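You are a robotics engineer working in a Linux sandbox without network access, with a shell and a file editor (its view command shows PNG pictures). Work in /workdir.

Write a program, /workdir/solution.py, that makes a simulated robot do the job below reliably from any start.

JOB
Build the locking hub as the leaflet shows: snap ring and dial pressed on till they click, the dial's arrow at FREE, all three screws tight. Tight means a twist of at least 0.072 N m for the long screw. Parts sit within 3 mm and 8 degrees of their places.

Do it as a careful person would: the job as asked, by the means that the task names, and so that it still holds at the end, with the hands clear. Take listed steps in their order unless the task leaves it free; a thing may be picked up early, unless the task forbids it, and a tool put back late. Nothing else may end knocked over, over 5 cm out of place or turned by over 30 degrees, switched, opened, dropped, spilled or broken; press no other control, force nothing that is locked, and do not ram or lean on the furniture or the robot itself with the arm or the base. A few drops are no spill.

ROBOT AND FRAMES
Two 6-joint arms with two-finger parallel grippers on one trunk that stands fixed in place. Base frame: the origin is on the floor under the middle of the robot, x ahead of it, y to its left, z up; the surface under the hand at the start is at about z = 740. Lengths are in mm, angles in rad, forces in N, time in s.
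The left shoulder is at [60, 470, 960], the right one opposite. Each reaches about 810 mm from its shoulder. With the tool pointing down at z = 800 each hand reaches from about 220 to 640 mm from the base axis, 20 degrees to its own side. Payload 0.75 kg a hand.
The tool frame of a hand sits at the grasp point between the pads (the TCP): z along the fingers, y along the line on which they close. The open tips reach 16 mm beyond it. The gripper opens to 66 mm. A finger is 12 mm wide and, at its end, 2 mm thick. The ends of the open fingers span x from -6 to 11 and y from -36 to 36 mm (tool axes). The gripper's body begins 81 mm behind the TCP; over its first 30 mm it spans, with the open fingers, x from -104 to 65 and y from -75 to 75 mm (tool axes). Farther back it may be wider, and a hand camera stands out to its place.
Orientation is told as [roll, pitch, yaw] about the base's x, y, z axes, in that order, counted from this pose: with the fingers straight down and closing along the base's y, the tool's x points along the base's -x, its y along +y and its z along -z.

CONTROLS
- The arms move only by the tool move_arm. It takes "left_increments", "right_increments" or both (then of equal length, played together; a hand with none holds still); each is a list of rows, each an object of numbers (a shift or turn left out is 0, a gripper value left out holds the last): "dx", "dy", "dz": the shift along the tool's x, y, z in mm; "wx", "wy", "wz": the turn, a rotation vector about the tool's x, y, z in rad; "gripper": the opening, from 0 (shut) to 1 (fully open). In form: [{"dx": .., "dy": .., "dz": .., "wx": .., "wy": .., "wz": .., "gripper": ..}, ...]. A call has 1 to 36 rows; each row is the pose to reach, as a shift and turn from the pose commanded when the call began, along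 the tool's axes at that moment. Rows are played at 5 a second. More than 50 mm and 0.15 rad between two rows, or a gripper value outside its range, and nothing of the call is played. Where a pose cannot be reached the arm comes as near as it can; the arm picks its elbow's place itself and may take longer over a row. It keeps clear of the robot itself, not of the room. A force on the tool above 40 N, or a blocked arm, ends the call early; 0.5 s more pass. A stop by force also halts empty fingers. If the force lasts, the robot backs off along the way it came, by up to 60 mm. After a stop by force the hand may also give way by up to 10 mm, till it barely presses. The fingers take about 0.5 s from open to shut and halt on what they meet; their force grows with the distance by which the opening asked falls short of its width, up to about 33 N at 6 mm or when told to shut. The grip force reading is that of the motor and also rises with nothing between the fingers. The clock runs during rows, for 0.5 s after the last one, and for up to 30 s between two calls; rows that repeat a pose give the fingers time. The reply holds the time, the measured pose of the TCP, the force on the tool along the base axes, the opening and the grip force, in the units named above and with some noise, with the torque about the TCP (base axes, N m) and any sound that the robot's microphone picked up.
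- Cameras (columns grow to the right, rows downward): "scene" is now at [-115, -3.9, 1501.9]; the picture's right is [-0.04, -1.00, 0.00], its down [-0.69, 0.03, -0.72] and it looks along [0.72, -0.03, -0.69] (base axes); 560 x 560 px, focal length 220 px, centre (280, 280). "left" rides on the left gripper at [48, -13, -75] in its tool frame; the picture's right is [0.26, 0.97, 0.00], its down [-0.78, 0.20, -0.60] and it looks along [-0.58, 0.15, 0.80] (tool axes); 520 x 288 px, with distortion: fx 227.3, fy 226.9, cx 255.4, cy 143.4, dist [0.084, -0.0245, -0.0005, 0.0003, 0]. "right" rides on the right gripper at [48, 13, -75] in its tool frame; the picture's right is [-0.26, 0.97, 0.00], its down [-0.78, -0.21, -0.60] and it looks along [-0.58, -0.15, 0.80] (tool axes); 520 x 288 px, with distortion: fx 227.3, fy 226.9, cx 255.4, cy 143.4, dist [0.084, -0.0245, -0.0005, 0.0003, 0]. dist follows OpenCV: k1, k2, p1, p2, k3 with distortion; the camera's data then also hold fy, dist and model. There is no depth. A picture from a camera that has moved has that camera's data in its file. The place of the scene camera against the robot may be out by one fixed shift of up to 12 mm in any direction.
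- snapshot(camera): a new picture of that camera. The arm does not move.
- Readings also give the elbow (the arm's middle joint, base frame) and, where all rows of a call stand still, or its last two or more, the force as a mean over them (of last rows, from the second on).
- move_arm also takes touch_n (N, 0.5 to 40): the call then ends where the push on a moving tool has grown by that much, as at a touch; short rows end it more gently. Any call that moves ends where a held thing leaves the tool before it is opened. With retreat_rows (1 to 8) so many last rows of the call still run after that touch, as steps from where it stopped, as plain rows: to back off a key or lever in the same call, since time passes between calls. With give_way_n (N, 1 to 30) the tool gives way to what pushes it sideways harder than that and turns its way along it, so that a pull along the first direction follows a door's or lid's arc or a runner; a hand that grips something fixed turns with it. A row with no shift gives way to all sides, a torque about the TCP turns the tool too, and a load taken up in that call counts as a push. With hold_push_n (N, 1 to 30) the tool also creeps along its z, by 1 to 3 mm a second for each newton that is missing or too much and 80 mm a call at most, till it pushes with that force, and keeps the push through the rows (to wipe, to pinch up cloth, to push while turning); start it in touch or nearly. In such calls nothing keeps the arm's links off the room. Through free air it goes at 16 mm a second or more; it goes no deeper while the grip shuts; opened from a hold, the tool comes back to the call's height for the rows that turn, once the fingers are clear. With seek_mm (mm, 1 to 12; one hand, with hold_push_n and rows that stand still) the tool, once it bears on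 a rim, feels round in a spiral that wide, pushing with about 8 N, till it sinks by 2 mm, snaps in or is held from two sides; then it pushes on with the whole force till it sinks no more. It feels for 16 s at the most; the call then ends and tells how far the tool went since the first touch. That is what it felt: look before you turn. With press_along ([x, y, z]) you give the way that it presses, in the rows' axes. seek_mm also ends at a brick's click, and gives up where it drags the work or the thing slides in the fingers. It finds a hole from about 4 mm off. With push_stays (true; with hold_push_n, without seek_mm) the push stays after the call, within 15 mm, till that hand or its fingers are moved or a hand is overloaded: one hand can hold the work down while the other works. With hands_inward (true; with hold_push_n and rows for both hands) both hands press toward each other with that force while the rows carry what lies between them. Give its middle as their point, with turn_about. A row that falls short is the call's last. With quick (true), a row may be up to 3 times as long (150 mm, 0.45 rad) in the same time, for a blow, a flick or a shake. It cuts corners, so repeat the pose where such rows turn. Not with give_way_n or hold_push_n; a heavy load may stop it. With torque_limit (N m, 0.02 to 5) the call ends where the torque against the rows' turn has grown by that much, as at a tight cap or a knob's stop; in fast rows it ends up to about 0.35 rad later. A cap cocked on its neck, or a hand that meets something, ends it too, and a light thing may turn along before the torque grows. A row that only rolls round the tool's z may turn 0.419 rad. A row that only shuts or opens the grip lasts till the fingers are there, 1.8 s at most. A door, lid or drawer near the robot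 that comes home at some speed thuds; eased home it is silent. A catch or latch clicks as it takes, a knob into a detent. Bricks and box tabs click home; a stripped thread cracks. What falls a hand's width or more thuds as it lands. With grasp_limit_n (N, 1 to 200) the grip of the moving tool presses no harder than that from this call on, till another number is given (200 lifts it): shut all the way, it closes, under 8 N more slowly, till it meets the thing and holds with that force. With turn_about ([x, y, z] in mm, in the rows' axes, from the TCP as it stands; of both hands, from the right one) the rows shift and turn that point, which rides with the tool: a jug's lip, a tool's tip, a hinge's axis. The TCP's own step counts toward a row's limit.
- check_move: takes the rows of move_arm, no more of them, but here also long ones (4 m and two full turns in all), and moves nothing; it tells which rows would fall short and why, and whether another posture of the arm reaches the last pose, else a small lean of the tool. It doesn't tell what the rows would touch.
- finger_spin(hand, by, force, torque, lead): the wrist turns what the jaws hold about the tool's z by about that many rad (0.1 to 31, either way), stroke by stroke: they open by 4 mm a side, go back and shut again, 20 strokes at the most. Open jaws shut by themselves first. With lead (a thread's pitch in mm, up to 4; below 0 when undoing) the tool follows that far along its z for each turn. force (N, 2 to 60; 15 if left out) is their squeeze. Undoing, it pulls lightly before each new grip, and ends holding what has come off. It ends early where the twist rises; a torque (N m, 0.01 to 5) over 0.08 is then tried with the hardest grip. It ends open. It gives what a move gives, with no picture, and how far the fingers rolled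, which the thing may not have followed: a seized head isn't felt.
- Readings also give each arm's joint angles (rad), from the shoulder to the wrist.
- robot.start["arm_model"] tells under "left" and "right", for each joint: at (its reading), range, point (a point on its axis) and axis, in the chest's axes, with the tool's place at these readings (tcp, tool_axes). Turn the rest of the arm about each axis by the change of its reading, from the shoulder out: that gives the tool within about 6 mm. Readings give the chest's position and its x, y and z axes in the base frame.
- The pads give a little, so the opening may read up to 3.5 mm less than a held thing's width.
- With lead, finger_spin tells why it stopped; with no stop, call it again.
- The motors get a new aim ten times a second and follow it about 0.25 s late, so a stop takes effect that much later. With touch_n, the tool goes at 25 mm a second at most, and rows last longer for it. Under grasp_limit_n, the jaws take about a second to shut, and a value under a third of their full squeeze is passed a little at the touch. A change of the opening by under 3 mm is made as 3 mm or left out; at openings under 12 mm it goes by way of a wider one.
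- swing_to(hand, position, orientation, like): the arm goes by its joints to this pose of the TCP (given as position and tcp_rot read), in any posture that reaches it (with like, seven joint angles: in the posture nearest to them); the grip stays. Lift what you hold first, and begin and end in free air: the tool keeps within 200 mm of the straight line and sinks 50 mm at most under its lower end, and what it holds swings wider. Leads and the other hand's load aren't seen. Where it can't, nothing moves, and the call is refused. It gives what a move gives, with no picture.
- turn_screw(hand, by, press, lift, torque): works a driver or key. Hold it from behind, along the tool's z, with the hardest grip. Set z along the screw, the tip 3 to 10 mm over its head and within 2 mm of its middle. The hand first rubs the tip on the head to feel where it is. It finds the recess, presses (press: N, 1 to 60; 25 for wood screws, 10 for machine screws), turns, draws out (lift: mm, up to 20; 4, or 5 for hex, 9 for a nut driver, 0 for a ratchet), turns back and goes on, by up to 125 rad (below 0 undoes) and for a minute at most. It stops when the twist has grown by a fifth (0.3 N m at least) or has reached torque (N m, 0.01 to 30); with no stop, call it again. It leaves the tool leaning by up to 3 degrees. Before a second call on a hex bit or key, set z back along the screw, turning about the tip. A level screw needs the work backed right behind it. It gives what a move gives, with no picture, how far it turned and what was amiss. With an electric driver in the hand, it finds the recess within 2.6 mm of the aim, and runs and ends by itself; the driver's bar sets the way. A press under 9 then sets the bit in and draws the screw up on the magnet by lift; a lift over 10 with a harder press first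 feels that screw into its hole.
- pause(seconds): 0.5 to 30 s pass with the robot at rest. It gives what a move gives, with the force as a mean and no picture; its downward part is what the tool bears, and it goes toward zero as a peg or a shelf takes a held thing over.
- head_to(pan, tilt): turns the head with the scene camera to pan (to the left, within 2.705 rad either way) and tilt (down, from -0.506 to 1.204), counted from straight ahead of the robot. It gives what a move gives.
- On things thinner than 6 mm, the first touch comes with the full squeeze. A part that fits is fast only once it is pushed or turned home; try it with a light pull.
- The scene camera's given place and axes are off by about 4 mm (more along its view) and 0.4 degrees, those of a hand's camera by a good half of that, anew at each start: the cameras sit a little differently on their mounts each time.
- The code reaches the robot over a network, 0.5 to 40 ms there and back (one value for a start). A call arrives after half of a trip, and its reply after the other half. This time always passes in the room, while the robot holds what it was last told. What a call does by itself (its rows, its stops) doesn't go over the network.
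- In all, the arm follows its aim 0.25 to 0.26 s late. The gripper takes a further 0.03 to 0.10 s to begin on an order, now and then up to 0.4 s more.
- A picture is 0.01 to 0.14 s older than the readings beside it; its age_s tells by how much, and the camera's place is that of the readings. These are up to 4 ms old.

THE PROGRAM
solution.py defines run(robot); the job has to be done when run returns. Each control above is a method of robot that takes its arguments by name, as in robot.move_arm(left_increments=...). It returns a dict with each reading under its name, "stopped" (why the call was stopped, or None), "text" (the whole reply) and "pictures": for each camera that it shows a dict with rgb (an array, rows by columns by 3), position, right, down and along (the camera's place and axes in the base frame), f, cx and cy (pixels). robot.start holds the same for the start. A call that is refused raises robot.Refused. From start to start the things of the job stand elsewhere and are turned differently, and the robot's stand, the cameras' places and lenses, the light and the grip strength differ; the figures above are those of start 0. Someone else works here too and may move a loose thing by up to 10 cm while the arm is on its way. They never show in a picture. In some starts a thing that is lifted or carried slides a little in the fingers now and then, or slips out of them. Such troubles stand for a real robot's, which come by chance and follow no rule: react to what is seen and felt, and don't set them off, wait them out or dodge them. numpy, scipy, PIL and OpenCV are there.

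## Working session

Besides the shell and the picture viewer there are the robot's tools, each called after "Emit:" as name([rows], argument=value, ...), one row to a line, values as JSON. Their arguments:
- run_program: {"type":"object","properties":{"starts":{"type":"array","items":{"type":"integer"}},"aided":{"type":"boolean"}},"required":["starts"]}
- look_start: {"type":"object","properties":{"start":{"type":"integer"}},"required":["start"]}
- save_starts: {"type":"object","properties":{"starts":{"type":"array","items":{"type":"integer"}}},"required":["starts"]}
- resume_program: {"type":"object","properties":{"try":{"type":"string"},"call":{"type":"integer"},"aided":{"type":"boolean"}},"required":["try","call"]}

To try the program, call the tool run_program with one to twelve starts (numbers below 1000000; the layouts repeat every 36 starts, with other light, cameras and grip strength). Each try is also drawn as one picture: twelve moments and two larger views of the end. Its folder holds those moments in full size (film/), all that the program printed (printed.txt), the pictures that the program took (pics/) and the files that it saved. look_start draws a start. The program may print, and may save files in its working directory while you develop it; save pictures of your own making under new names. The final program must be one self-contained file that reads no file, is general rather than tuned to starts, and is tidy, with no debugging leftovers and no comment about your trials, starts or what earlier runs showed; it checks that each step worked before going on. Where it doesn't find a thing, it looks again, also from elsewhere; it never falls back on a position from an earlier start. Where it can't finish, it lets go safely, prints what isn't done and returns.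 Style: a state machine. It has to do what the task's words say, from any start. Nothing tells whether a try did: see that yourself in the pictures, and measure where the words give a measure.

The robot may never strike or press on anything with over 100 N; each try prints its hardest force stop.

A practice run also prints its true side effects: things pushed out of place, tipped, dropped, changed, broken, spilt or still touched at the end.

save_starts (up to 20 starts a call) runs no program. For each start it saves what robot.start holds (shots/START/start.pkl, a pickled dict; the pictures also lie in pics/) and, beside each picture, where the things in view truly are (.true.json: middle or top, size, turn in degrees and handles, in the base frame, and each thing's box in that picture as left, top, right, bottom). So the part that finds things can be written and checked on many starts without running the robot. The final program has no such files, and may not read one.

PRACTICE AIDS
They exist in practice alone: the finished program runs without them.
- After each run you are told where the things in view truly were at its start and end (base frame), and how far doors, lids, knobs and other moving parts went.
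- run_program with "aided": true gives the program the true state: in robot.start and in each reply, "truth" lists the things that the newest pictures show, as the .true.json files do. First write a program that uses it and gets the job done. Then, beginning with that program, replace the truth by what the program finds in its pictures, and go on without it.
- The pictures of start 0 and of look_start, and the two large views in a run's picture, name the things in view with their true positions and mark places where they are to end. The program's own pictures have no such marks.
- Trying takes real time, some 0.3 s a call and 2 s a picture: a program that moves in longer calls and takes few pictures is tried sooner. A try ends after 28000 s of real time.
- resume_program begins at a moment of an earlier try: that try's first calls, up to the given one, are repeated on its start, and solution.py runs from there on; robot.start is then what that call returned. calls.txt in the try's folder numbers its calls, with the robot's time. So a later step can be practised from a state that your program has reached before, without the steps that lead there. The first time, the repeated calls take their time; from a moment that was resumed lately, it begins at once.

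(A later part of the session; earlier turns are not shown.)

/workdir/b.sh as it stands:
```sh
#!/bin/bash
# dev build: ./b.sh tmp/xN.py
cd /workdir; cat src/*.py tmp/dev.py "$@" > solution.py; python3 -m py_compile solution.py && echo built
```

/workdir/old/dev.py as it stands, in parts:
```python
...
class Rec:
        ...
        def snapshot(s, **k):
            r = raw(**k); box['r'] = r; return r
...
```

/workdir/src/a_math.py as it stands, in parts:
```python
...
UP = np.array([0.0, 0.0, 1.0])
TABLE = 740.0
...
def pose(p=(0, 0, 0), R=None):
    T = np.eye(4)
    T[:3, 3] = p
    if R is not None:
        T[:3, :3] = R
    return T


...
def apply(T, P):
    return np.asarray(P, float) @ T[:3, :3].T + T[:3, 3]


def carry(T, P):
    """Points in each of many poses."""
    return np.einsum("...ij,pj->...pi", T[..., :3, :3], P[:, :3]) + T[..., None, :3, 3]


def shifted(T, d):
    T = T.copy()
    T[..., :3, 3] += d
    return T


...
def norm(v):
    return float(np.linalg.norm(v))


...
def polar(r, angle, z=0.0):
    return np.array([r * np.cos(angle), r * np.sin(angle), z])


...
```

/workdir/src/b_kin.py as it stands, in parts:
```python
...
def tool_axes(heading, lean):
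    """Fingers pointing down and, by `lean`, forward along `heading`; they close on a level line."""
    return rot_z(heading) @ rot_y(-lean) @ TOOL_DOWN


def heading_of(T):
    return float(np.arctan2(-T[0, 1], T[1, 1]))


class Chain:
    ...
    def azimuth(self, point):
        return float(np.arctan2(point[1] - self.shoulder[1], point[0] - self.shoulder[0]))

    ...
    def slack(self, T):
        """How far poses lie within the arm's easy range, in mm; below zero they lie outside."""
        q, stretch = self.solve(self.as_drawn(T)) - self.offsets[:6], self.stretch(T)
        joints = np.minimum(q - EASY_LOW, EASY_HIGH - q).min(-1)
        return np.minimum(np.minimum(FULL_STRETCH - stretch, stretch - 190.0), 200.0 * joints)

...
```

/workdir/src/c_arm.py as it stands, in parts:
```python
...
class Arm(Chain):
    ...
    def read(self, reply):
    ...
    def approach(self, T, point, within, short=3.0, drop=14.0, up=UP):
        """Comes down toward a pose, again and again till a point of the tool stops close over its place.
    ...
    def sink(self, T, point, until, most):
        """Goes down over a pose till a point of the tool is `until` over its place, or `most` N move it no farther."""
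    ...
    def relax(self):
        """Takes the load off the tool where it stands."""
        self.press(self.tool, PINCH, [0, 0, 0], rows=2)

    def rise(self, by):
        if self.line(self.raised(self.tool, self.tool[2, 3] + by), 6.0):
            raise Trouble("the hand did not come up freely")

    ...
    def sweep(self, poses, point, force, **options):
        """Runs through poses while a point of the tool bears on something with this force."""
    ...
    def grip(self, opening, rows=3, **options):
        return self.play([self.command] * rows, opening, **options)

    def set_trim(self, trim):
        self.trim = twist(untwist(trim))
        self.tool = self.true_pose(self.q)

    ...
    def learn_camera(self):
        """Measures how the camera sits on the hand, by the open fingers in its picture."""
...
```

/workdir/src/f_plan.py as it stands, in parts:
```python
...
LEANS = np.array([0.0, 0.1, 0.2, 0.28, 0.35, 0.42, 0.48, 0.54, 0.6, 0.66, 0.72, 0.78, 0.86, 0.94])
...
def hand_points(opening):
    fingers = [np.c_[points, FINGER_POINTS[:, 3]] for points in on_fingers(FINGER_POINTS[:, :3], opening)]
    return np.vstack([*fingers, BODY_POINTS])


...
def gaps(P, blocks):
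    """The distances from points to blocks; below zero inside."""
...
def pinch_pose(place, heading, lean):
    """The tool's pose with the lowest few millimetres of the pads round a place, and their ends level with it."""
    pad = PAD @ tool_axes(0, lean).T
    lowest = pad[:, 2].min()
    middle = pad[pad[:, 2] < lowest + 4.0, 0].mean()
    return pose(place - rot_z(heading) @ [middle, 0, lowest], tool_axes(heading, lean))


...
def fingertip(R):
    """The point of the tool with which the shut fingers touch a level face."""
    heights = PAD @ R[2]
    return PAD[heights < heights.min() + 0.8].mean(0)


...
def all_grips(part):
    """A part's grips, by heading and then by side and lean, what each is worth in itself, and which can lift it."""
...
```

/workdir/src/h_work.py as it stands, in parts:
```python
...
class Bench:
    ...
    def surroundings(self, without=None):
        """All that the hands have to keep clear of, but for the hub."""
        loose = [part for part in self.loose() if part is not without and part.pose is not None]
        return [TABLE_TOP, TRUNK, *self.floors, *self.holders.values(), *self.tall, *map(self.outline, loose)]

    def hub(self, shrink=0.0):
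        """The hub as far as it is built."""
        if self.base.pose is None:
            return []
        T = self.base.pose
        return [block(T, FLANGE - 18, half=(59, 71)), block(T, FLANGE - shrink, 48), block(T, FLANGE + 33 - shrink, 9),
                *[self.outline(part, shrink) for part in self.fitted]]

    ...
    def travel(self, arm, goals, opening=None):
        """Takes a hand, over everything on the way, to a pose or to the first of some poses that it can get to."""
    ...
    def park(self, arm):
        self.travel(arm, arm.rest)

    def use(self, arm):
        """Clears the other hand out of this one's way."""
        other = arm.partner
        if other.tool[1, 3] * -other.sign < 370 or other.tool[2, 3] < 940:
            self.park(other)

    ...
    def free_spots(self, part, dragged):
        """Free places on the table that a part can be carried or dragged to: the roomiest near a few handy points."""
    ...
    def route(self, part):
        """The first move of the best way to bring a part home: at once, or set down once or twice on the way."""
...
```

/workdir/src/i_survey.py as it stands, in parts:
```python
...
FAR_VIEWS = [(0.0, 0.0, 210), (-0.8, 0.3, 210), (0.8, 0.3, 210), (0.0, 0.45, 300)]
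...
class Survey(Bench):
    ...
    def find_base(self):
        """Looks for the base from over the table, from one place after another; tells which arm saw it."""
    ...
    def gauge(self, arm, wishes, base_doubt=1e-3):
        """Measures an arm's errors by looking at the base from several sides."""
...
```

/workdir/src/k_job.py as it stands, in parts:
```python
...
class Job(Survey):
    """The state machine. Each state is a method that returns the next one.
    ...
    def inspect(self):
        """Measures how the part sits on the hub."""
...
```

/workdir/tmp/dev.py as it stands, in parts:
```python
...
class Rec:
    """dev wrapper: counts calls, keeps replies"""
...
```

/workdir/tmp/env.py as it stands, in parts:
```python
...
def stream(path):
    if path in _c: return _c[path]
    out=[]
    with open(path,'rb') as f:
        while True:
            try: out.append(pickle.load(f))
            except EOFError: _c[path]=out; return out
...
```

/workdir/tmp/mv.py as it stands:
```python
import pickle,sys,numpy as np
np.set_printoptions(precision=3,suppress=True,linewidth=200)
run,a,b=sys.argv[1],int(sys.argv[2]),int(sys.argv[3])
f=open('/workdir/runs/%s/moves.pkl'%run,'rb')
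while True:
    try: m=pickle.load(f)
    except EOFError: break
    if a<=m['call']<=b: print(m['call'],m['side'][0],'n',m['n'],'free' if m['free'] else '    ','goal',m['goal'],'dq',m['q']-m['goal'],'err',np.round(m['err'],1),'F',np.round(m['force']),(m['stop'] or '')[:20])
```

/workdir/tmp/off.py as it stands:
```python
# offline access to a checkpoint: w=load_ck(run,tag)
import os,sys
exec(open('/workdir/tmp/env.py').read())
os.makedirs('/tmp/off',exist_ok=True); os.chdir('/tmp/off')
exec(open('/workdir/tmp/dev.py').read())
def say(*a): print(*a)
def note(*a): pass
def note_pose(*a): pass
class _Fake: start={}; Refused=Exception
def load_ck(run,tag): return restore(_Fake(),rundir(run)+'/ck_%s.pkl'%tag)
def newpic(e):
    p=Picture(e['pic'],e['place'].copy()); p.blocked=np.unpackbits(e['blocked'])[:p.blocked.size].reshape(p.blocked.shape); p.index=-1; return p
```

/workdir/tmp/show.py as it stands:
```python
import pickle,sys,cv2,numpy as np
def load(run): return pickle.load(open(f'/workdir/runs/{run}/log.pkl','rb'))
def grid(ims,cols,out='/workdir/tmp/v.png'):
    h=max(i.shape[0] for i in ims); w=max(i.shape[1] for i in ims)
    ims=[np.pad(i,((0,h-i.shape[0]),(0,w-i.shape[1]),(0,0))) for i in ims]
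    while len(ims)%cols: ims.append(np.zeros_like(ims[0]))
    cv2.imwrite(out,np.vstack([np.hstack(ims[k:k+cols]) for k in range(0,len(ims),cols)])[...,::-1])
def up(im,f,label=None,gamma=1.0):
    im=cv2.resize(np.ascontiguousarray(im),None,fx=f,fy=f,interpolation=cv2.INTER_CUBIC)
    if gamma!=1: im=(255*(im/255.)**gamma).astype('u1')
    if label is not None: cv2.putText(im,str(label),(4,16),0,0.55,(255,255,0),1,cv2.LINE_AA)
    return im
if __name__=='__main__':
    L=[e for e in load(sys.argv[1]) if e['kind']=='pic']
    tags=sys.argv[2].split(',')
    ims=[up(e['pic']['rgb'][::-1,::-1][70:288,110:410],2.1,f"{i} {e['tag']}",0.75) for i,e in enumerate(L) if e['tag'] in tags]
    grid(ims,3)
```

```bash
cd /workdir; awk '/^== c9/{f=1} f' runs/061_start148/dbg.txt | grep -v "calibrated\|  hub \|approach\|stroke\|fall short\|step pull\|push \|poke \|    off\| expected" | cut -c1-210 | head -70; python3 tmp/map.py 2>&1 | head -5; head -20 tmp/map.py
```

```text
== c9 call 627 t 752 real 1340
SHOVE hub cover left worth 0.48 [627.15   3.93 740.15] [632.7  -27.58 740.15] lean 0.78
PLAN hub cover right worth 0.81 at [633. -28. 740.] tilt 0.00 lean 0.78 heading 37 turn 90 [ 590. -160.] True t 791
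  first pic 153 score 0.20 [ 14.5  22.3  -0.2   0.1   0.1 121.4] TRUE 624 5 z740..760 yaw 77 tilt 0
TROUBLE Trouble the hub cover is not where it was in close_in setbacks 1 t 805
fixtures 0.96 0.77 [446.99 172.32 742.36  -0.08] [601.36 159.68 742.36  31.68] [ 836.   -124.    740.     -1.15]
 sought hub cover 0.90 0 (array([629.,   3., 740.]), 0) TRUE 624 5 z740..760 yaw 77 tilt 0
 sought long screw 0.90 2 (array([604., 157., 752.]), 0) 
 sought long screw 0.83 1 (array([583., 194., 751.]), 0) 
 sought long screw 0.74 0 (array([623., 126., 751.]), 0) 
SHOVE hub cover left worth 0.13 [629.45   2.69 740.28] [643.45 -21.56 740.28] lean 0.66
PLAN hub cover right worth 0.56 at [643. -22. 740.] tilt 0.01 lean 0.86 heading 17 turn 60 [ 560. -220.] True t 938
  first pic 186 score 0.24 [   9.    11.     0.1   -0.5   -0.2 -133.4] TRUE 632 -8 z740..760 yaw 74 tilt 0
TROUBLE Trouble the hub cover is not where it was in close_in setbacks 3 t 950
fixtures 0.93 0.75 [447.21 172.47 742.31  -0.12] [600.91 159.74 743.19  31.61] [ 836.   -115.    740.     -1.15]
 sought hub cover 0.89 0 (array([638., -11., 740.]), 0) TRUE 632 -8 z740..760 yaw 74 tilt 0
SHOVE hub cover right worth -1.07 [638.13 -10.87 740.22] [644.38  24.58 740.22] lean 0.94
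SHOVE hub cover left worth -1.14 [644.38  24.58 740.22] [668.89   4.01 740.22] lean 0.66
TROUBLE Trouble no hand can take the hub cover in shove setbacks 6 t 1104
fixtures 0.95 0.80 [447.21 172.42 741.88  -0.1 ] [602.37 159.35 741.87  31.63] [836.   -97.   740.    -1.15]
SHOVE hub cover right worth -1.15 [653.03  -0.04 740.21] [656.5   19.66 740.21] lean 0.94
SHOVE hub cover left worth -1.18 [656.5   19.66 740.21] [671.82   6.8  740.21] lean 0.66
TROUBLE Trouble no hand can take the hub cover in shove setbacks 9 t 1250
TROUBLE Trouble no hand can take the hub cover in shove setbacks 10 t 1260
fixtures 0.93 0.81 [447.46 172.19 741.97  -0.07] [601.75 159.19 743.31  31.85] [836.   -91.   740.    -1.15]
SHOVE hub cover right worth -1.19 [662.9    3.38 740.17] [670.9   17.24 740.17] lean 0.94
TROUBLE Trouble no hand can take the hub cover in shove setbacks 12 t 1369
TROUBLE Trouble no hand can take the hub cover in shove setbacks 13 t 1379
TROUBLE Trouble no hand can take the hub cover in shove setbacks 14 t 1389
END t 1406 real 2168 fitted 9 tight 0 troubles 8
Traceback (most recent call last):
  File "/workdir/tmp/map.py", line 19, in <module>
    w=load_ck(sys.argv[1],sys.argv[2]); draw_map(w); print(w.base.pose[:3,3])
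              ~~~~~~~~^^^
IndexError: list index out of range
exec(open('/workdir/tmp/off.py').read())
def draw_map(w,extra=(),name='/workdir/tmp/v.png',S=0.9):
    xs,ys=np.arange(800,150,-1/S),np.arange(620,-620,-1/S)
    P=np.stack(np.meshgrid(xs,ys,TABLE-1,indexing='ij'),-1)[:,:,0]
    img=np.full(P.shape[:2]+(3,),255,np.uint8)
    B=np.array(w.blocks()[1:])
    h=np.zeros(P.shape[:2])
    for b in B: h=np.where(gaps(P,[b])[...,0]<0,np.maximum(h,b[6]-TABLE),h)
    img[h>0]=(220-np.clip(h[h>0],0,90)*2)[:,None]
    px=lambda p:(int((620-p[1])*S),int((800-p[0])*S))
    for g in w.tabletop[w.margin>25]: cv2.circle(img,px(g),0,(0,160,0))
    for a in w.arms:
        for r in (500,560,620,680): cv2.circle(img,px(a.shoulder),int(r*S),(255,120,0),1)
    for p in w.loose():
        if p.pose is not None: cv2.putText(img,p.name.split()[-1],px(p.pose[:3,3]),0,0.4,(0,0,255))
    for e in extra: cv2.circle(img,px(e),4,(255,0,255),-1)
    cv2.imwrite(name,img)
if __name__=='__main__':
    w=load_ck(sys.argv[1],sys.argv[2]); draw_map(w); print(w.base.pose[:3,3])
```

```bash
cd /workdir; python3 tmp/map.py 061_start148 c9; for d in runs/0{53,55,58,60,61}_start*; do s=${d##*start}; if [ $((s%36)) = 4 ]; then echo $d; grep -n "hub cover" $d/dbg.txt | grep "sought\|PLAN\|TROUBLE\|SHOVE" | cut -c1-170 | head -9; grep -m1 fixtures $d/dbg.txt; tail -1 $d/dbg.txt; fi; done
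```

```text
[498.57 -16.69 770.  ]
runs/053_start4
22: sought hub cover 0.84 0 (array([627.,   4., 740.]), 0) TRUE 623 7 z740..760 yaw 77 tilt 0
297:TROUBLE Trouble no hand can take the hub cover in plan setbacks 0 t 729
298:TROUBLE Trouble no hand can take the hub cover in plan setbacks 1 t 736
299:TROUBLE Trouble no hand can take the hub cover in plan setbacks 2 t 742
308:PLAN hub cover left worth -0.67 at [627.   6. 740.] tilt 0.00 lean 0.94 heading -62 turn 90 [620.  50.] True t 831
314:TROUBLE Trouble no hand can take the hub cover in plan setbacks 3.5 t 873
315:TROUBLE Trouble no hand can take the hub cover in plan setbacks 4.5 t 881
316:TROUBLE Trouble no hand can take the hub cover in plan setbacks 5.5 t 889
317:TROUBLE Trouble no hand can take the hub cover in plan setbacks 6.5 t 898
fixtures 0.93 0.73 [446.39 171.02 742.52  -0.19] [616.54 193.54 740.84   4.15] [836.   -73.   740.    -1.15]
END t 1008 real 1706 fitted 9 tight 0 troubles 11
runs/055_start40
22: sought hub cover 0.90 0 (array([626.,   4., 742.]), 0) TRUE 623 7 z740..760 yaw 77 tilt 0
315:SHOVE hub cover left worth 0.56 [626.46   3.88 740.11] [632.02 -27.63 740.11] lean 0.78
316:PLAN hub cover right worth 0.86 at [632. -28. 740.] tilt 0.00 lean 0.78 heading 27 turn 50 [ 590. -160.] True t 788
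318:PLAN hub cover right worth 0.61 at [624. -21. 740.] tilt 0.01 lean 0.78 heading 45 turn 100 [ 590. -175.] True t 801
325:PLAN hub cover right worth 1.46 at [617. -52. 740.] tilt 0.00 lean 0.94 heading 61 turn 80 [ 590. -190.] True t 831
327:TROUBLE Trouble the hub cover is not where it was in close_in setbacks 2.5 t 837
334: sought hub cover 0.84 0 (array([616., -19., 741.]), 0) TRUE 612 -17 z740..760 yaw 73 tilt 0
335:PLAN hub cover right worth 1.14 at [616. -19. 740.] tilt 0.00 lean 0.86 heading 52 turn 70 [ 605. -145.] True t 929
342:PLAN hub cover right worth 1.52 at [610. -70. 740.] tilt 0.00 lean 0.60 heading 61 turn 40 [ 605. -145.] True t 974
fixtures 0.95 0.74 [446.81 170.66 742.39  -0.52] [619.67 191.51 738.58   3.98] [836.   -76.   740.    -1.15]
END t 2894 real 5354 fitted 14 tight 3 troubles 7
runs/060_start112
22: sought hub cover 0.87 0 (array([627.,   3., 741.]), 0) TRUE 623 7 z740..760 yaw 77 tilt 0
337:SHOVE hub cover left worth 0.48 [625.88   5.1  740.08] [631.44 -26.42 740.08] lean 0.78
338:PLAN hub cover right worth 0.72 at [631. -26. 740.] tilt 0.00 lean 0.78 heading 27 turn 50 [ 575. -190.] True t 962
340:PLAN hub cover right worth 0.40 at [624. -16. 740.] tilt 0.01 lean 0.78 heading 46 turn 90 [ 590. -175.] True t 977
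349:PLAN hub cover right worth 2.04 at [ 584. -153.  740.] tilt 0.00 lean 0.20 heading 91 turn 50 [350.   5.] False t 1023
363:PLAN hub cover right worth 2.03 at [353.   9. 740.] tilt 0.00 lean 0.35 heading 60 turn 0 None False t 1060
fixtures 0.92 0.72 [445.94 170.57 742.18  -0.45] [618.4  191.09 739.21   3.9 ] [836.   -73.   740.    -1.15]
END t 1260 real 2624 fitted 10 tight 0 troubles 2
runs/061_start148
22: sought hub cover 0.88 0 (array([627.,   4., 741.]), 0) TRUE 623 7 z740..760 yaw 78 tilt 0
321:SHOVE hub cover left worth 0.48 [627.15   3.93 740.15] [632.7  -27.58 740.15] lean 0.78
322:PLAN hub cover right worth 0.81 at [633. -28. 740.] tilt 0.00 lean 0.78 heading 37 turn 90 [ 590. -160.] True t 791
324:TROUBLE Trouble the hub cover is not where it was in close_in setbacks 1 t 805
331: sought hub cover 0.90 0 (array([629.,   3., 740.]), 0) TRUE 624 5 z740..760 yaw 77 tilt 0
335:SHOVE hub cover left worth 0.13 [629.45   2.69 740.28] [643.45 -21.56 740.28] lean 0.66
336:PLAN hub cover right worth 0.56 at [643. -22. 740.] tilt 0.01 lean 0.86 heading 17 turn 60 [ 560. -220.] True t 938
338:TROUBLE Trouble the hub cover is not where it was in close_in setbacks 3 t 950
345: sought hub cover 0.89 0 (array([638., -11., 740.]), 0) TRUE 632 -8 z740..760 yaw 74 tilt 0
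fixtures 0.96 0.73 [446.92 170.62 741.89  -0.55] [618.12 191.55 739.98   3.98] [836.   -76.   740.    -1.15]
END t 1406 real 2168 fitted 9 tight 0 troubles 8
```

View /workdir/tmp/v.png

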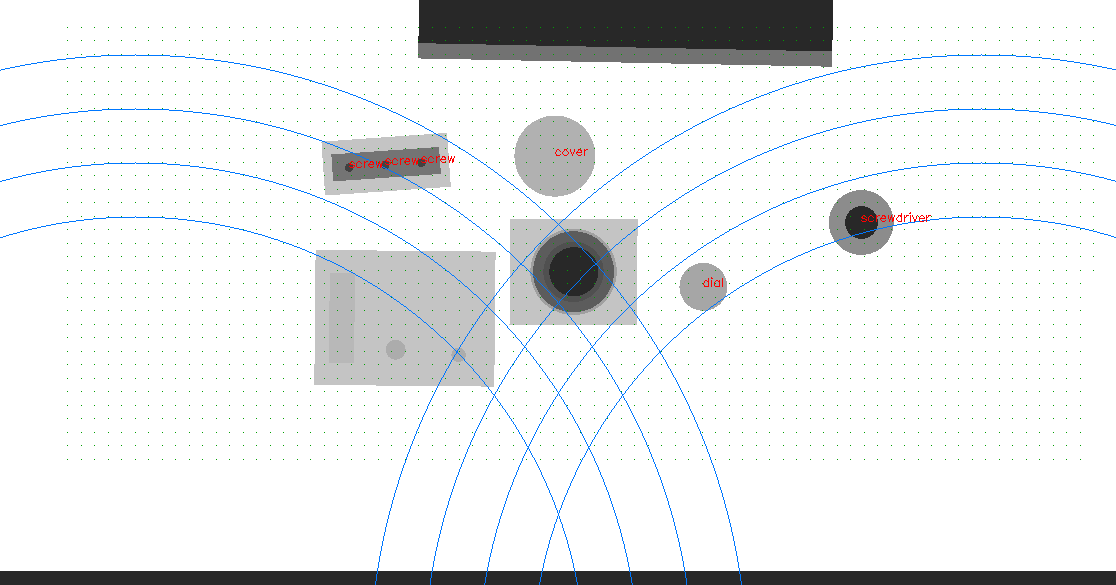

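```bash
cd /workdir; sed -n 319,326p runs/061_start148/dbg.txt | cut -c1-200; python3 tmp/mv.py 061_start148 627 660 | cut -c1-200; python3 - <<'E'
exec(open('/workdir/tmp/env.py').read())
P=stream('runs/061_start148/pics.pkl')
last=None
for i,e in enumerate(P[:190]):
    s=[([round(c) for c in t['centre']],round(t['yaw'])) for t in e['truth'] or [] if t['name']=='long screw holder']
    if s and s!=last: print(i,e['call'],s); last=s
E
```

```text
== n8 call 627 t 752 real 1340
== c9 call 627 t 752 real 1340
SHOVE hub cover left worth 0.48 [627.15   3.93 740.15] [632.7  -27.58 740.15] lean 0.78
PLAN hub cover right worth 0.81 at [633. -28. 740.] tilt 0.00 lean 0.78 heading 37 turn 90 [ 590. -160.] True t 791
  first pic 153 score 0.20 [ 14.5  22.3  -0.2   0.1   0.1 121.4] TRUE 624 5 z740..760 yaw 77 tilt 0
TROUBLE Trouble the hub cover is not where it was in close_in setbacks 1 t 805
fixtures 0.96 0.77 [446.99 172.32 742.36  -0.08] [601.36 159.68 742.36  31.68] [ 836.   -124.    740.     -1.15]
 expected long screw 0.07
629 r n 26 free goal [ 0.313 -0.341  2.214 -0.034  1.238  0.118] dq [-0.023 -0.001  0.004  0.021 -0.008 -0.034] err [ 0.8 -1.5 -0.9] F [0. 0. 3.] 
631 l n 14 free goal [ 0.602  0.928  1.134  0.18   0.325 -0.153] dq [-0.004  0.003  0.004  0.013  0.005 -0.006] err [-0.7  2.7 -4.2] F [-3.  2.  2.] 
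632 l n 2 free goal [ 0.602  0.967  1.128  0.2    0.292 -0.174] dq [ 0.003  0.002 -0.015 -0.012  0.017  0.021] err [-0.1 -2.7  2.4] F [-7.  5.  3.] 
633 l n 5 free goal [ 0.602  1.009  1.118  0.223  0.261 -0.198] dq [ 0.     0.003 -0.002  0.009  0.001 -0.006] err [-0.4 -0.5 -1.2] F [-1. -1.  3.] 
634 l n 9      goal [ 0.651  1.128  0.869  0.057  0.385 -0.   ] dq [ 0.002 -0.005 -0.007 -0.005 -0.007  0.004] err [ 2.2 -3.3  7.2] F [-9.  7.  6.] 
635 l n 2 free goal [ 0.644  1.095  0.92   0.076  0.348 -0.026] dq [-0.    -0.002  0.007 -0.006 -0.013  0.003] err [0.6 0.4 0.1] F [11. -8. -4.] 
636 l n 5 free goal [ 0.644  1.033  0.942  0.063  0.38  -0.016] dq [-0.003  0.007  0.005  0.016 -0.011 -0.018] err [-0.1  1.4 -5.4] F [11. -6. -5.] 
638 l n 24 free goal [ 0.275 -0.324  2.196  0.014  1.296  0.145] dq [-0.    -0.036  0.002  0.008  0.002  0.   ] err [-2.3 -0.9  8.1] F [ 5. -1. -0.] 
640 r n 23 free goal [ 0.766  0.995  0.711 -0.095  0.922  0.142] dq [-0.001  0.009 -0.016 -0.002  0.013  0.   ] err [ 0.9 -0.8 -0.8] F [-9. -9. -0.] 
641 r n 3 free goal [ 0.766  1.015  0.738 -0.097  0.874  0.145] dq [-0.001  0.016 -0.017 -0.005  0.012  0.004] err [ 0.7 -1.2 -5.5] F [4. 3. 1.] 
647 r n 6 free goal [ 0.766  0.993  0.692 -0.098  0.956  0.143] dq [ 0.001  0.01  -0.015  0.003  0.011 -0.006] err [-0.5  0.9 -1.8] F [ 2.  2. -5.] 
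649 r n 23 free goal [ 0.313 -0.341  2.214 -0.034  1.238  0.118] dq [-0.014 -0.028  0.008  0.019 -0.007 -0.021] err [-1.3 -0.3  4.7] F [5. 2. 1.] 
651 l n 17 free goal [-0.651 -0.576  2.433  0.014  1.31  -0.831] dq [-0.003  0.002  0.002  0.007  0.004 -0.01 ] err [-0.4 -1.4 -0.8] F [4. 2. 1.] 
654 l n 10 free goal [-0.171 -0.719  2.511  0.014  1.375 -0.901] dq [ 0.003 -0.007  0.004  0.002 -0.006  0.001] err [ 0.2 -0.8 -0.2] F [ 4. -0.  2.] 
657 l n 14 free goal [ 0.591 -0.546  2.414  0.014  1.298  0.41 ] dq [-0.008  0.018  0.001 -0.003 -0.002 -0.011] err [ 1.2  1.7 -3.6] F [-4.  2. -1.] 
660 l n 9 free goal [ 0.973 -0.233  2.165  0.014  1.235  0.793] dq [-0.001  0.01  -0.004 -0.001  0.007  0.008] err [ 0.4  0.4 -1.5] F [-2.  4. -2.] 
0 2 [([610, 195, 766], -86)]
153 642 [([596, 161, 766], -58)]
```

```bash
cd /workdir; cat src/b_kin.py | sed -n 1,114p; cat > tmp/t11.py <<'E'
exec(open('/workdir/tmp/off.py').read())
def say(*a): pass
for r in sys.argv[1].split(','):
  for tag in sys.argv[2].split(','):
    w=load_ck(r,tag); c=w.parts[9]
    for a in w.arms: a.set_trim(np.eye(4))
    t0=time.time(); m=w.route(c)
    print(r,tag,c.pose[:2,3].round(),'worth %.2f'%m.worth,m.arm and m.arm.side,'lean %.2f'%np.arccos(-m.grip[2,2]),None if m.place is None else m.place[:2,3],m.dragged,'%.1fs'%(time.time()-t0),flush=True)
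E
export OMP_NUM_THREADS=1 OPENBLAS_NUM_THREADS=1; python3 tmp/t11.py 061_start148 c0,c5,c6,c7,c8,c9
```

```text
# ---------------------------------------------------------------- kinematics

TOOL_DOWN = np.diag([-1.0, 1.0, -1.0])
UPPER_ARM = np.array([59.55, 0.0, 300.0])
FOREARM = 300.0
HAND = 199.75
FULL_STRETCH, EASY_STRETCH = 598.0, 594.0
EASY_LOW = np.array([-2.9, -1.7, 0.2, -2.6, 0.2, -2.93])
EASY_HIGH = np.array([2.9, 1.19, 2.98, 2.6, 2.08, 2.93])
WRIST_SAG = 8e-3
STIFFNESS = np.array([60.0, 280.0, 270.0, 55.0, 110.0, 6.0])


def tool_axes(heading, lean):
    """Fingers pointing down and, by `lean`, forward along `heading`; they close on a level line."""
    return rot_z(heading) @ rot_y(-lean) @ TOOL_DOWN


def heading_of(T):
    return float(np.arctan2(-T[0, 1], T[1, 1]))


class Chain:
    """The joints of one arm.

    `offsets` holds what the six readings and the shoulder's place are out by, and `trim` the small motion
    that is still to be added where the hand is at work.
    """

    def __init__(self, side):
        self.sign = 1.0 if side == "right" else -1.0
        self.shoulder = np.array([60.0, -470.0 * self.sign, 960.0])
        self.offsets, self.trim = np.zeros(9), np.eye(4)

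    def nominal(self, q):
        A = rot_z(self.sign * q[0]) @ rot_y(q[1])
        elbow = self.shoulder + A @ UPPER_ARM
        A = A @ rot_y(q[2])
        wrist = elbow + FOREARM * A[:, 2]
        A = A @ rot_z(self.sign * q[3]) @ rot_y(q[4]) @ rot_z(self.sign * q[5])
        return pose(wrist + HAND * A[:, 2], A)

    def solve(self, T):
        """The joints that give nominal poses, or the stretched arm that comes nearest to them."""
        x, y, z = np.moveaxis(T[..., :3, 3] - HAND * T[..., :3, 2] - self.shoulder, -1, 0)
        upper, bend, d = norm(UPPER_ARM), np.arctan2(UPPER_ARM[0], UPPER_ARM[2]), np.sqrt(x * x + y * y + z * z)
        lift = np.arccos(np.clip((upper ** 2 + d * d - FOREARM ** 2) / (2 * upper * d), -1, 1))
        q0, q1 = np.arctan2(y, x), np.arctan2(np.hypot(x, y), z) - lift - bend
        q2 = np.arccos(np.clip((d * d - upper ** 2 - FOREARM ** 2) / (2 * upper * FOREARM), -1, 1)) + bend
        c, s, cc, ss = np.cos(q0), np.sin(q0), np.cos(q1 + q2), np.sin(q1 + q2)
        forearm = np.array([[c * cc, s * cc, -ss], [-s, c, 0 * c], [c * ss, s * ss, cc]])
        M = np.einsum("ik...,...kj->ij...", forearm, T[..., :3, :3])
        return np.stack([self.sign * q0, q1, q2, self.sign * np.arctan2(M[1, 2], M[0, 2]),
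                         np.arccos(np.clip(M[2, 2], -1, 1)), self.sign * np.arctan2(M[2, 1], -M[2, 0])], -1)

    def error(self, q):
        """True joints less read joints: the offsets, and the wrist giving under the hand's weight."""
        A = rot_y(q[1] + q[2]) @ rot_z(self.sign * q[3])
        moment = np.cross(A @ [np.sin(q[4]), 0, np.cos(q[4])], -UP)
        sag = WRIST_SAG * np.array([0, 0, 0, self.sign * moment @ A[:, 2], moment @ A[:, 1], 0])
        return self.offsets[:6] + sag

    def true_pose(self, q):
        return self.trim @ shifted(self.nominal(q + self.error(q)), self.offsets[6:])

    def as_drawn(self, T):
        """True poses as those of an arm whose shoulder is in its place."""
        return shifted(inv(self.trim) @ T, -self.offsets[6:])

    def joints(self, T):
        """The joint readings at which the tool truly has this pose."""
        q = self.solve(self.as_drawn(T))
        return q - self.error(q - self.offsets[:6])

    def strain(self, q, point, force, torque):
        """How far the motors' aims must lead the joints to bear on a point of the tool (N and N m, base axes)."""
        T, load = self.nominal(q), np.zeros(6)
        for joint, nudge in enumerate(1e-5 * np.eye(6)):
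            S = self.nominal(q + nudge)
            load[joint] = (apply(S, point) - apply(T, point)) @ force / 1000 + rot_log(S[:3, :3] @ T[:3, :3].T) @ torque
        return load / 1e-5 / STIFFNESS

    def azimuth(self, point):
        return float(np.arctan2(point[1] - self.shoulder[1], point[0] - self.shoulder[0]))

    def stretch(self, T):
        T = self.as_drawn(T)
        return np.linalg.norm(T[..., :3, 3] - HAND * T[..., :3, 2] - self.shoulder, axis=-1)

    def slack(self, T):
        """How far poses lie within the arm's easy range, in mm; below zero they lie outside."""
        q, stretch = self.solve(self.as_drawn(T)) - self.offsets[:6], self.stretch(T)
        joints = np.minimum(q - EASY_LOW, EASY_HIGH - q).min(-1)
        return np.minimum(np.minimum(FULL_STRETCH - stretch, stretch - 190.0), 200.0 * joints)

    def raised(self, T, level):
        """A pose over T at this height at least, drawn toward the shoulder as far as the reach needs."""
        T = shifted(T, UP * max(level - T[2, 3], 0))
        inward = polar(-2.0, self.azimuth(T[:3, 3] - HAND * T[:3, 2]))
        while self.stretch(T) > FULL_STRETCH + 2.0:
            T = shifted(T, inward)
        return T

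    def leant(self, T, point, give=0.0):
        """Pose T, tipped about a point of the tool as far as the reach needs, and by up to `give` to ease it."""
        centre = apply(T, point)
        R = rot_exp(polar(0.01, self.azimuth(centre) - np.pi / 2))
        for step in range(30):
            if self.stretch(T) < (EASY_STRETCH if 0.01 * (step + 0.5) < give else FULL_STRETCH + 3.0):
                break
            T = pose(centre + R @ (T[:3, 3] - centre), R @ T[:3, :3])
        return T
061_start148 c0 [627.   4.] worth -9.00 left lean 0.00 None False 1.2s
061_start148 c5 [627.   4.] worth -9.00 left lean 0.00 None False 1.0s
061_start148 c6 [627.   4.] worth -9.00 left lean 0.00 None False 1.2s
061_start148 c7 [627.   4.] worth -9.00 left lean 0.00 None False 1.4s
061_start148 c8 [627.   4.] worth -9.00 left lean 0.00 None False 1.5s
061_start148 c9 [627.   4.] worth -9.00 left lean 0.00 None False 1.5s
```

```bash
cd /workdir; cat > tmp/t12.py <<'E'
exec(open('/workdir/tmp/off.py').read())
def say(*a): pass
for tag in ('c6','c9'):
    w=load_ck('061_start148',tag); c=w.parts[9]
    for a in w.arms: a.set_trim(np.eye(4))
    grips,worth,lifts=all_grips(c); T=c.pose@grips
    for a in w.arms:
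        sl=np.minimum(a.slack(T),a.slack(shifted(T,UP*25))+3); pts=hand_points(c.opening)
        idx=np.argwhere(sl>-3)
        for h,j in idx:
            S=T[h,j]; P=carry(S,pts); g1=gaps(P,w.surroundings(c))-pts[:,3:]; g2=gaps(P,w.hub(1.5))-pts[:,3:]
            i1=np.unravel_index(g1.argmin(),g1.shape); i2=np.unravel_index(g2.argmin(),g2.shape)
            print(tag,a.side,'head %.0f side %d lean %.2f slack %.1f'%(np.degrees(heading_of(S)),j//14,LEANS[j%14],sl[h,j]),'out %.1f'%g1.min(),pts[i1[0],:3].round(),i1[1],'hub %.1f'%g2.min(),pts[i2[0],:3].round(),i2[1])
    w_=w
    print([ (s[:2,3]) for s in w.free_spots(c,True)])
E
export OMP_NUM_THREADS=1 OPENBLAS_NUM_THREADS=1; python3 tmp/t12.py | cut -c1-150
```

```text
c6 left head -63 side 1 lean 0.86 slack -2.3 out 13.8 [  8. -25.  18.] 0 hub 7.9 [ 17. -43. -27.] 1
c6 left head -63 side 1 lean 0.94 slack 1.5 out 10.1 [ 70. -27. -85.] 2 hub 5.6 [ 17. -43. -27.] 1
c6 left head -53 side 1 lean 0.86 slack 3.7 out 13.8 [  8. -25.  18.] 0 hub 5.3 [ 30. -75. -81.] 8
c6 left head -53 side 1 lean 0.94 slack 7.4 out 9.5 [ 70. -27. -85.] 2 hub 2.0 [ 24. -47. -62.] 3
c6 left head -43 side 0 lean 0.86 slack -0.5 out 5.5 [ 30.  75. -81.] 7 hub 18.7 [ 30. -75. -81.] 3
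c6 left head -43 side 0 lean 0.94 slack 1.0 out -1.8 [ 30.  75. -81.] 7 hub 15.0 [ 30. -75. -81.] 3
c6 left head -43 side 1 lean 0.86 slack 3.0 out 13.8 [  8. -25.  18.] 0 hub -4.6 [ 30. -75. -81.] 2
c6 left head -33 side 0 lean 0.86 slack 4.1 out 5.5 [ 30.  75. -81.] 7 hub 11.5 [ 30. -75. -81.] 8
c6 left head -33 side 0 lean 0.94 slack -2.3 out -0.9 [ 30.  75. -81.] 7 hub 6.3 [ 30. -75. -81.] 3
c6 left head -33 side 1 lean 0.94 slack 0.6 out 11.2 [ 70.  27. -85.] 2 hub -9.8 [ 30. -60. -81.] 7
c6 left head -23 side 0 lean 0.86 slack 2.1 out 14.0 [  8. -25.  18.] 0 hub 4.7 [ 30. -75. -81.] 8
c6 left head -23 side 0 lean 0.94 slack 5.8 out 10.7 [ 70.   0. -85.] 2 hub -1.1 [ 30. -75. -81.] 8
c6 left head -13 side 0 lean 0.94 slack -3.0 out 9.1 [ 70.  27. -85.] 2 hub -5.7 [ 70. -27. -85.] 1
c6 right head 17 side 1 lean 0.94 slack -0.6 out 13.9 [  8. -25.  18.] 0 hub -7.8 [ 70.  13. -85.] 1
c6 right head 27 side 1 lean 0.86 slack 1.6 out 14.0 [ 8. 25. 18.] 0 hub -0.8 [ 70.  27. -85.] 4
c6 right head 27 side 1 lean 0.94 slack 5.2 out 13.8 [ 30. -75. -81.] 14 hub -7.8 [ 70.  27. -85.] 1
c6 right head 37 side 0 lean 0.86 slack -2.7 out 13.9 [ 8. 25. 18.] 0 hub -17.1 [ 70.  27. -85.] 8
c6 right head 37 side 1 lean 0.86 slack 1.0 out 14.0 [ 8. 25. 18.] 0 hub 4.6 [ 30.  75. -81.] 8
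c6 right head 47 side 0 lean 0.86 slack 2.0 out 13.9 [ 8. 25. 18.] 0 hub -1.6 [ 30.  60. -81.] 7
c6 right head 47 side 1 lean 0.94 slack -1.3 out 9.4 [ 70. -27. -85.] 14 hub 4.5 [ 30.  75. -81.] 8
c6 right head 57 side 0 lean 0.86 slack 0.1 out 13.9 [ 8. 25. 18.] 0 hub -4.6 [ 30.  75. -81.] 2
c6 right head 57 side 0 lean 0.94 slack 4.0 out 13.9 [ 8. 25. 18.] 0 hub -9.9 [ 30.  75. -81.] 7
[array([620., -55.]), array([620., -10.]), array([620.,  20.]), array([620.,  50.])]
c9 left head -63 side 1 lean 0.86 slack -2.2 out 13.8 [  8. -25.  18.] 0 hub 3.7 [ -1. -47. -42.] 9
c9 left head -63 side 1 lean 0.94 slack 1.6 out 10.1 [ 70. -27. -85.] 2 hub 3.6 [ -1. -47. -42.] 9
c9 left head -53 side 1 lean 0.86 slack 3.8 out 13.8 [  8. -25.  18.] 0 hub -11.3 [  0. -75. -81.] 11
c9 left head -53 side 1 lean 0.94 slack 7.5 out 9.5 [ 70. -27. -85.] 2 hub -12.8 [ 30. -75. -81.] 9
c9 left head -43 side 0 lean 0.86 slack -0.4 out 5.5 [ 30.  75. -81.] 7 hub 4.1 [ 30. -75. -81.] 9
c9 left head -43 side 0 lean 0.94 slack 1.0 out -1.8 [ 30.  75. -81.] 7 hub 4.6 [ 30. -75. -81.] 9
c9 left head -43 side 1 lean 0.86 slack 3.1 out 13.8 [  8. -25.  18.] 0 hub -22.8 [ 30. -75. -81.] 11
c9 left head -33 side 0 lean 0.86 slack 4.2 out 5.5 [ 30.  75. -81.] 7 hub -5.4 [ 30. -75. -81.] 9
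c9 left head -33 side 0 lean 0.94 slack -2.3 out -0.9 [ 30.  75. -81.] 7 hub -11.5 [ 30. -75. -81.] 9
c9 left head -33 side 1 lean 0.94 slack 0.8 out 11.2 [ 70.  27. -85.] 2 hub -24.7 [ 30. -60. -81.] 11
c9 left head -23 side 0 lean 0.86 slack 2.2 out 14.0 [  8. -25.  18.] 0 hub -7.8 [ 30. -75. -81.] 10
c9 left head -23 side 0 lean 0.94 slack 5.9 out 10.7 [ 70.   0. -85.] 2 hub -12.8 [ 30. -75. -81.] 9
c9 left head -13 side 0 lean 0.94 slack -2.9 out 9.1 [ 70.  27. -85.] 2 hub -12.8 [ 30. -75. -81.] 9
c9 right head 17 side 1 lean 0.94 slack -0.6 out 13.9 [  8. -25.  18.] 0 hub -27.5 [ 70.  27. -85.] 9
c9 right head 27 side 1 lean 0.86 slack 1.6 out 14.0 [ 8. 25. 18.] 0 hub -8.2 [ 70.  27. -85.] 9
c9 right head 27 side 1 lean 0.94 slack 5.2 out 14.0 [ 8. 25. 18.] 0 hub -12.7 [ 30.  75. -81.] 9
c9 right head 37 side 0 lean 0.86 slack -2.7 out 13.9 [ 8. 25. 18.] 0 hub -32.3 [ 70.  27. -85.] 9
c9 right head 37 side 1 lean 0.86 slack 1.0 out 14.0 [ 8. 25. 18.] 0 hub -8.0 [ 30.  75. -81.] 10
c9 right head 47 side 0 lean 0.86 slack 2.0 out 13.9 [ 8. 25. 18.] 0 hub -18.2 [ 57.  27. -68.] 9
c9 right head 47 side 1 lean 0.94 slack -1.3 out 14.0 [ 8. 25. 18.] 0 hub -12.8 [ 30.  75. -81.] 9
c9 right head 57 side 0 lean 0.86 slack 0.1 out 13.9 [ 8. 25. 18.] 0 hub -27.4 [ 30.  75. -81.] 11
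c9 right head 57 side 0 lean 0.94 slack 4.0 out 13.9 [ 8. 25. 18.] 0 hub -25.6 [ 30.  75. -81.] 11
[array([ 590., -235.]), array([ 590., -205.]), array([620., -10.]), array([620.,  20.]), array([620.,  50.])]
```

```bash
cd /workdir; cat tmp/x24.py
cat > tmp/x31.py <<'E'

def run(robot):
    robot = Rec(robot); w = Job(robot)
    for arm in w.arms: arm.learn_camera()
    first = w.find_base()
    for arm in (first, first.partner): w.gauge(arm, FAR_VIEWS[:3], 25.0)
    n = int(os.getcwd().split('start')[-1].split('/')[0]) if 'start' in os.getcwd() else 0
    def true(name):
        r = robot.snapshot(camera='scene')
        return [t for t in r['truth'] if t['name'] == name][0]
    w.tall = []
    for name, r, h in (('hub cover', 36, 20), ('clutch ring', 28, 14), ('nylon cam', 21, 14)):
      for push in (2.0, 5.0):
        t = true(name); c = np.array([*t['centre'][:2], TABLE + h])
        arm = min(w.arms, key=lambda a: norm(c - a.shoulder)); w.use(arm)
        az = arm.azimuth(c); way = polar(1.0, az + (np.pi / 2 + 0.5) * (1 if push < 3 else -1))
        p = c + polar(r, az + np.pi)
        lean = next((l for l in LEANS[4:] if arm.slack(pinch_pose(p + UP * 20, az, l)) > 8), 0.78)
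        R = tool_axes(az, lean); tip = fingertip(R); T = pose(p - R @ tip, R)
        try:
            w.travel(arm, shifted(T, UP * 60), 0.0)
            arm.approach(shifted(T, UP * 6), tip, 1.0)
            z = arm.sink(T, tip, -10.0, 3.0)
            p0 = apply(arm.tool, tip)
            arm.sweep([shifted(T, way * s + UP * (z - 1.0)) for s in np.arange(0, 31, 5.0)], tip, -UP * push)
            p1 = apply(arm.tool, tip); arm.relax(); arm.rise(50); w.park(arm)
            t2 = true(name)
            say(name, 'push', push, 'lean', lean, 'z %.1f' % z, 'finger', p1 - p0, 'part', np.array(t2['centre']) - t['centre'], 'turn', t2['yaw'] - t['yaw'], 'tilt', t2['tilt'])
        except Trouble as e:
            say('trouble', e)
E
./b.sh tmp/x31.py
```

```text
def run(robot):
    w = Job(Rec(robot))
    drive(w, w.prepare, None, most=14, limit=9000)
built
```

Emit:
run_program(starts=[4,6], aided=true)

```text
start 4: the program ran to its end; ended at 111 s after 79 calls; force stops 0; side effects: none; picture: runs/062_start4/film.png
truly, at the start (base frame, mm): dowel pin middle [286.0, 100.0, 753.0], turned -134.0 degrees; dowel pin middle [522.0, 220.0, 753.0], turned -13.0 degrees; bronze thrust washer middle [407.0, 183.0, 766.0], turned -90.0 degrees; drive gear middle [316.0, 332.0, 750.0], turned 74.0 degrees; return spring middle [387.0, -7.0, 753.0], turned -116.0 degrees; hub body middle [608.0, -170.0, 757.0], turned 66.0 degrees; clutch ring middle [358.0, -200.0, 747.0], turned 105.0 degrees; nylon cam middle [443.0, -437.0, 753.0], turned 44.0 degrees; hub cover middle [623.0, 7.0, 750.0], turned -13.0 degrees; snap ring middle [401.0, 113.0, 767.0], turned -90.0 degrees; long screw middle [608.0, 235.0, 784.0], turned -86.0 degrees; long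 screw middle [611.0, 195.0, 784.0], turned -86.0 degrees; long screw middle [614.0, 155.0, 784.0], turned -86.0 degrees; hub dial middle [480.0, -160.0, 752.0], turned 131.0 degrees; gear board middle [442.0, 173.0, 753.0], turned -90.0 degrees
truly, at the end (base frame, mm): dowel pin middle [522.0, 220.0, 753.0], turned -13.0 degrees; bronze thrust washer middle [407.0, 183.0, 766.0], turned -90.0 degrees; drive gear middle [316.0, 332.0, 750.0], turned 74.0 degrees; return spring middle [387.0, -7.0, 753.0], turned -116.0 degrees; hub body middle [608.0, -170.0, 757.0], turned 66.0 degrees; clutch ring middle [358.0, -200.0, 747.0], turned 105.0 degrees; nylon cam middle [443.0, -437.0, 753.0], turned 44.0 degrees; hub cover middle [608.0, 19.0, 750.0], turned -10.0 degrees; snap ring middle [401.0, 113.0, 767.0], turned -90.0 degrees; long screw middle [608.0, 235.0, 784.0], turned -86.0 degrees; hub dial middle [480.0, -160.0, 752.0], turned 131.0 degrees; stubby screwdriver middle [556.0, -339.0, 794.0], turned -59.0 degrees; screwdriver holder middle [552.0, -336.0, 760.0], turned -53.0 degrees; gear board middle [442.0, 173.0, 753.0], turned -90.0 degrees; long screw holder middle [611.0, 195.0, 766.0], turned -86.0 degrees

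start 6: the program crashed; ended at 18 s after 18 calls; force stops 0; side effects: none; picture: runs/062_start6/film.png
truly, at the start (base frame, mm): dowel pin middle [571.0, 341.0, 753.0], turned 38.0 degrees; dowel pin middle [428.0, 141.0, 753.0], turned 19.0 degrees; bronze thrust washer middle [412.0, 257.0, 766.0], turned -77.0 degrees; drive gear middle [389.0, 34.0, 750.0], turned -22.0 degrees; return spring middle [470.0, 33.0, 758.0], turned 87.0 degrees; hub body middle [467.0, -82.0, 757.0], turned -79.0 degrees; clutch ring middle [405.0, -249.0, 747.0], turned 48.0 degrees; nylon cam middle [513.0, -414.0, 753.0], turned -52.0 degrees; hub cover middle [609.0, -81.0, 750.0], turned -101.0 degrees; snap ring middle [423.0, 187.0, 767.0], turned -77.0 degrees; long screw middle [614.0, 274.0, 784.0], turned -101.0 degrees; long screw middle [606.0, 235.0, 784.0], turned -101.0 degrees; long screw middle [598.0, 196.0, 784.0], turned -101.0 degrees; hub dial middle [589.0, -192.0, 752.0], turned -97.0 degrees; gear board middle [448.0, 255.0, 753.0], turned -77.0 degrees; long screw holder middle [606.0, 235.0, 766.0], turned -101.0 degrees
truly, at the end (base frame, mm): dowel pin middle [571.0, 341.0, 753.0], turned 38.0 degrees; dowel pin middle [428.0, 141.0, 753.0], turned 19.0 degrees; bronze thrust washer middle [412.0, 257.0, 766.0], turned -77.0 degrees; drive gear middle [389.0, 34.0, 750.0], turned -22.0 degrees; return spring middle [470.0, 33.0, 758.0], turned 87.0 degrees; hub body middle [467.0, -82.0, 757.0], turned -79.0 degrees; clutch ring middle [405.0, -249.0, 747.0], turned 48.0 degrees; nylon cam middle [513.0, -414.0, 753.0], turned -52.0 degrees; hub cover middle [609.0, -81.0, 750.0], turned -101.0 degrees; snap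 ring middle [423.0, 187.0, 767.0], turned -77.0 degrees; long screw middle [614.0, 274.0, 784.0], turned -101.0 degrees; long screw middle [606.0, 235.0, 784.0], turned -101.0 degrees; hub dial middle [589.0, -192.0, 752.0], turned -97.0 degrees; gear board middle [448.0, 255.0, 753.0], turned -77.0 degrees; long screw holder middle [606.0, 235.0, 766.0], turned -101.0 degrees; stubby screwdriver middle [600.0, -280.0, 794.0], turned -57.0 degrees
Traceback (most recent call last):
  File "solution.py", line 2683, in run
    for arm in (first, first.partner): w.gauge(arm, FAR_VIEWS[:3], 25.0)
                                       ~~~~~~~^^^^^^^^^^^^^^^^^^^^^^^^^^
  File "solution.py", line 1776, in gauge
    raise Trouble("the base is not seen well")
<run_path>.Trouble: the base is not seen well
```

```bash
cd /workdir; grep -v "push [0-9] \[\|approach\|calibrated" runs/062_start4/dbg.txt | cut -c1-200; cat runs/062_start6/dbg.txt | cut -c1-170
```

```text
mount left 0.92
mount right 1.0
base pic 2 score 0.83 [503.91  12.95 755.85   1.34   0.66   4.13]
  hub left pic 3 score 0.88 [ -7.58 -18.48  -7.57   0.48   1.68  -0.36]
  hub left pic 4 score 0.82 [ 1.46 -5.73 -4.04  1.23  2.2  -0.27]
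  hub left pic 5 score 0.80 [ 0.14  1.08 -1.77 -0.34  0.07 -0.  ]
  hub right pic 6 score 0.91 [-6.17  0.87 -2.32 -0.37 -2.51 -0.6 ]
  hub right pic 7 score 0.91 [-0.44  1.15  0.14  0.15 -2.04 -0.45]
  hub right pic 8 score 0.91 [ 0.8   0.97  0.72  0.03 -0.04 -0.15]
hub cover push 2.0 lean 0.54 z 3.0 finger [-4.35 24.99 -3.52] part [-4.  7.  0.] turn -5.0 tilt 0
hub cover push 5.0 lean 0.54 z 2.8 finger [-19.4    1.86  -0.34] part [-11.   5.   0.] turn 8.0 tilt 0
trouble the hand met something on its way down
trouble the hand met something on its way down
trouble the hand met something on its way down
trouble the hand met something on its way down
mount left 1.0
mount right 1.0
base pic 2 score 0.72 [562.58  13.6  790.36   1.52  -4.88  -4.43]
  hub left pic 3 score 0.91 [-12.26  20.95  -2.93   4.25  -3.94   1.85]
  calibrated 1 rms 11.37 [ 0.49 -0.16 -0.36  0.87 -1.11 -0.01  0.8  -1.41  0.13] [-0.  0.  0.  0. -0. -0.  0.  0. -0.] [554.73  27.36]
  hub left pic 4 score 0.49 [-11.3    5.21  -9.04   0.68  -2.05  -0.07]
  calibrated 1 rms 0.09 [-1.41 -0.34 -0.25  9.9   1.01  1.    1.68  0.6   1.01] [-0.  0. -0.  0. -0.  0.  0.  0. -0.] [537.43  21.42]
  hub left pic 5 score 0.87 [-0.67 -1.36 -1.54 -0.32 -0.23 -0.11]
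  calibrated 2 rms 0.94 [-0.54 -1.21  0.2   9.65  2.21  1.96  0.71  0.14 -1.21] [ 0.  0. -0. -0. -0. -0.  0. -0.  0.] [530.44  20.04]
```

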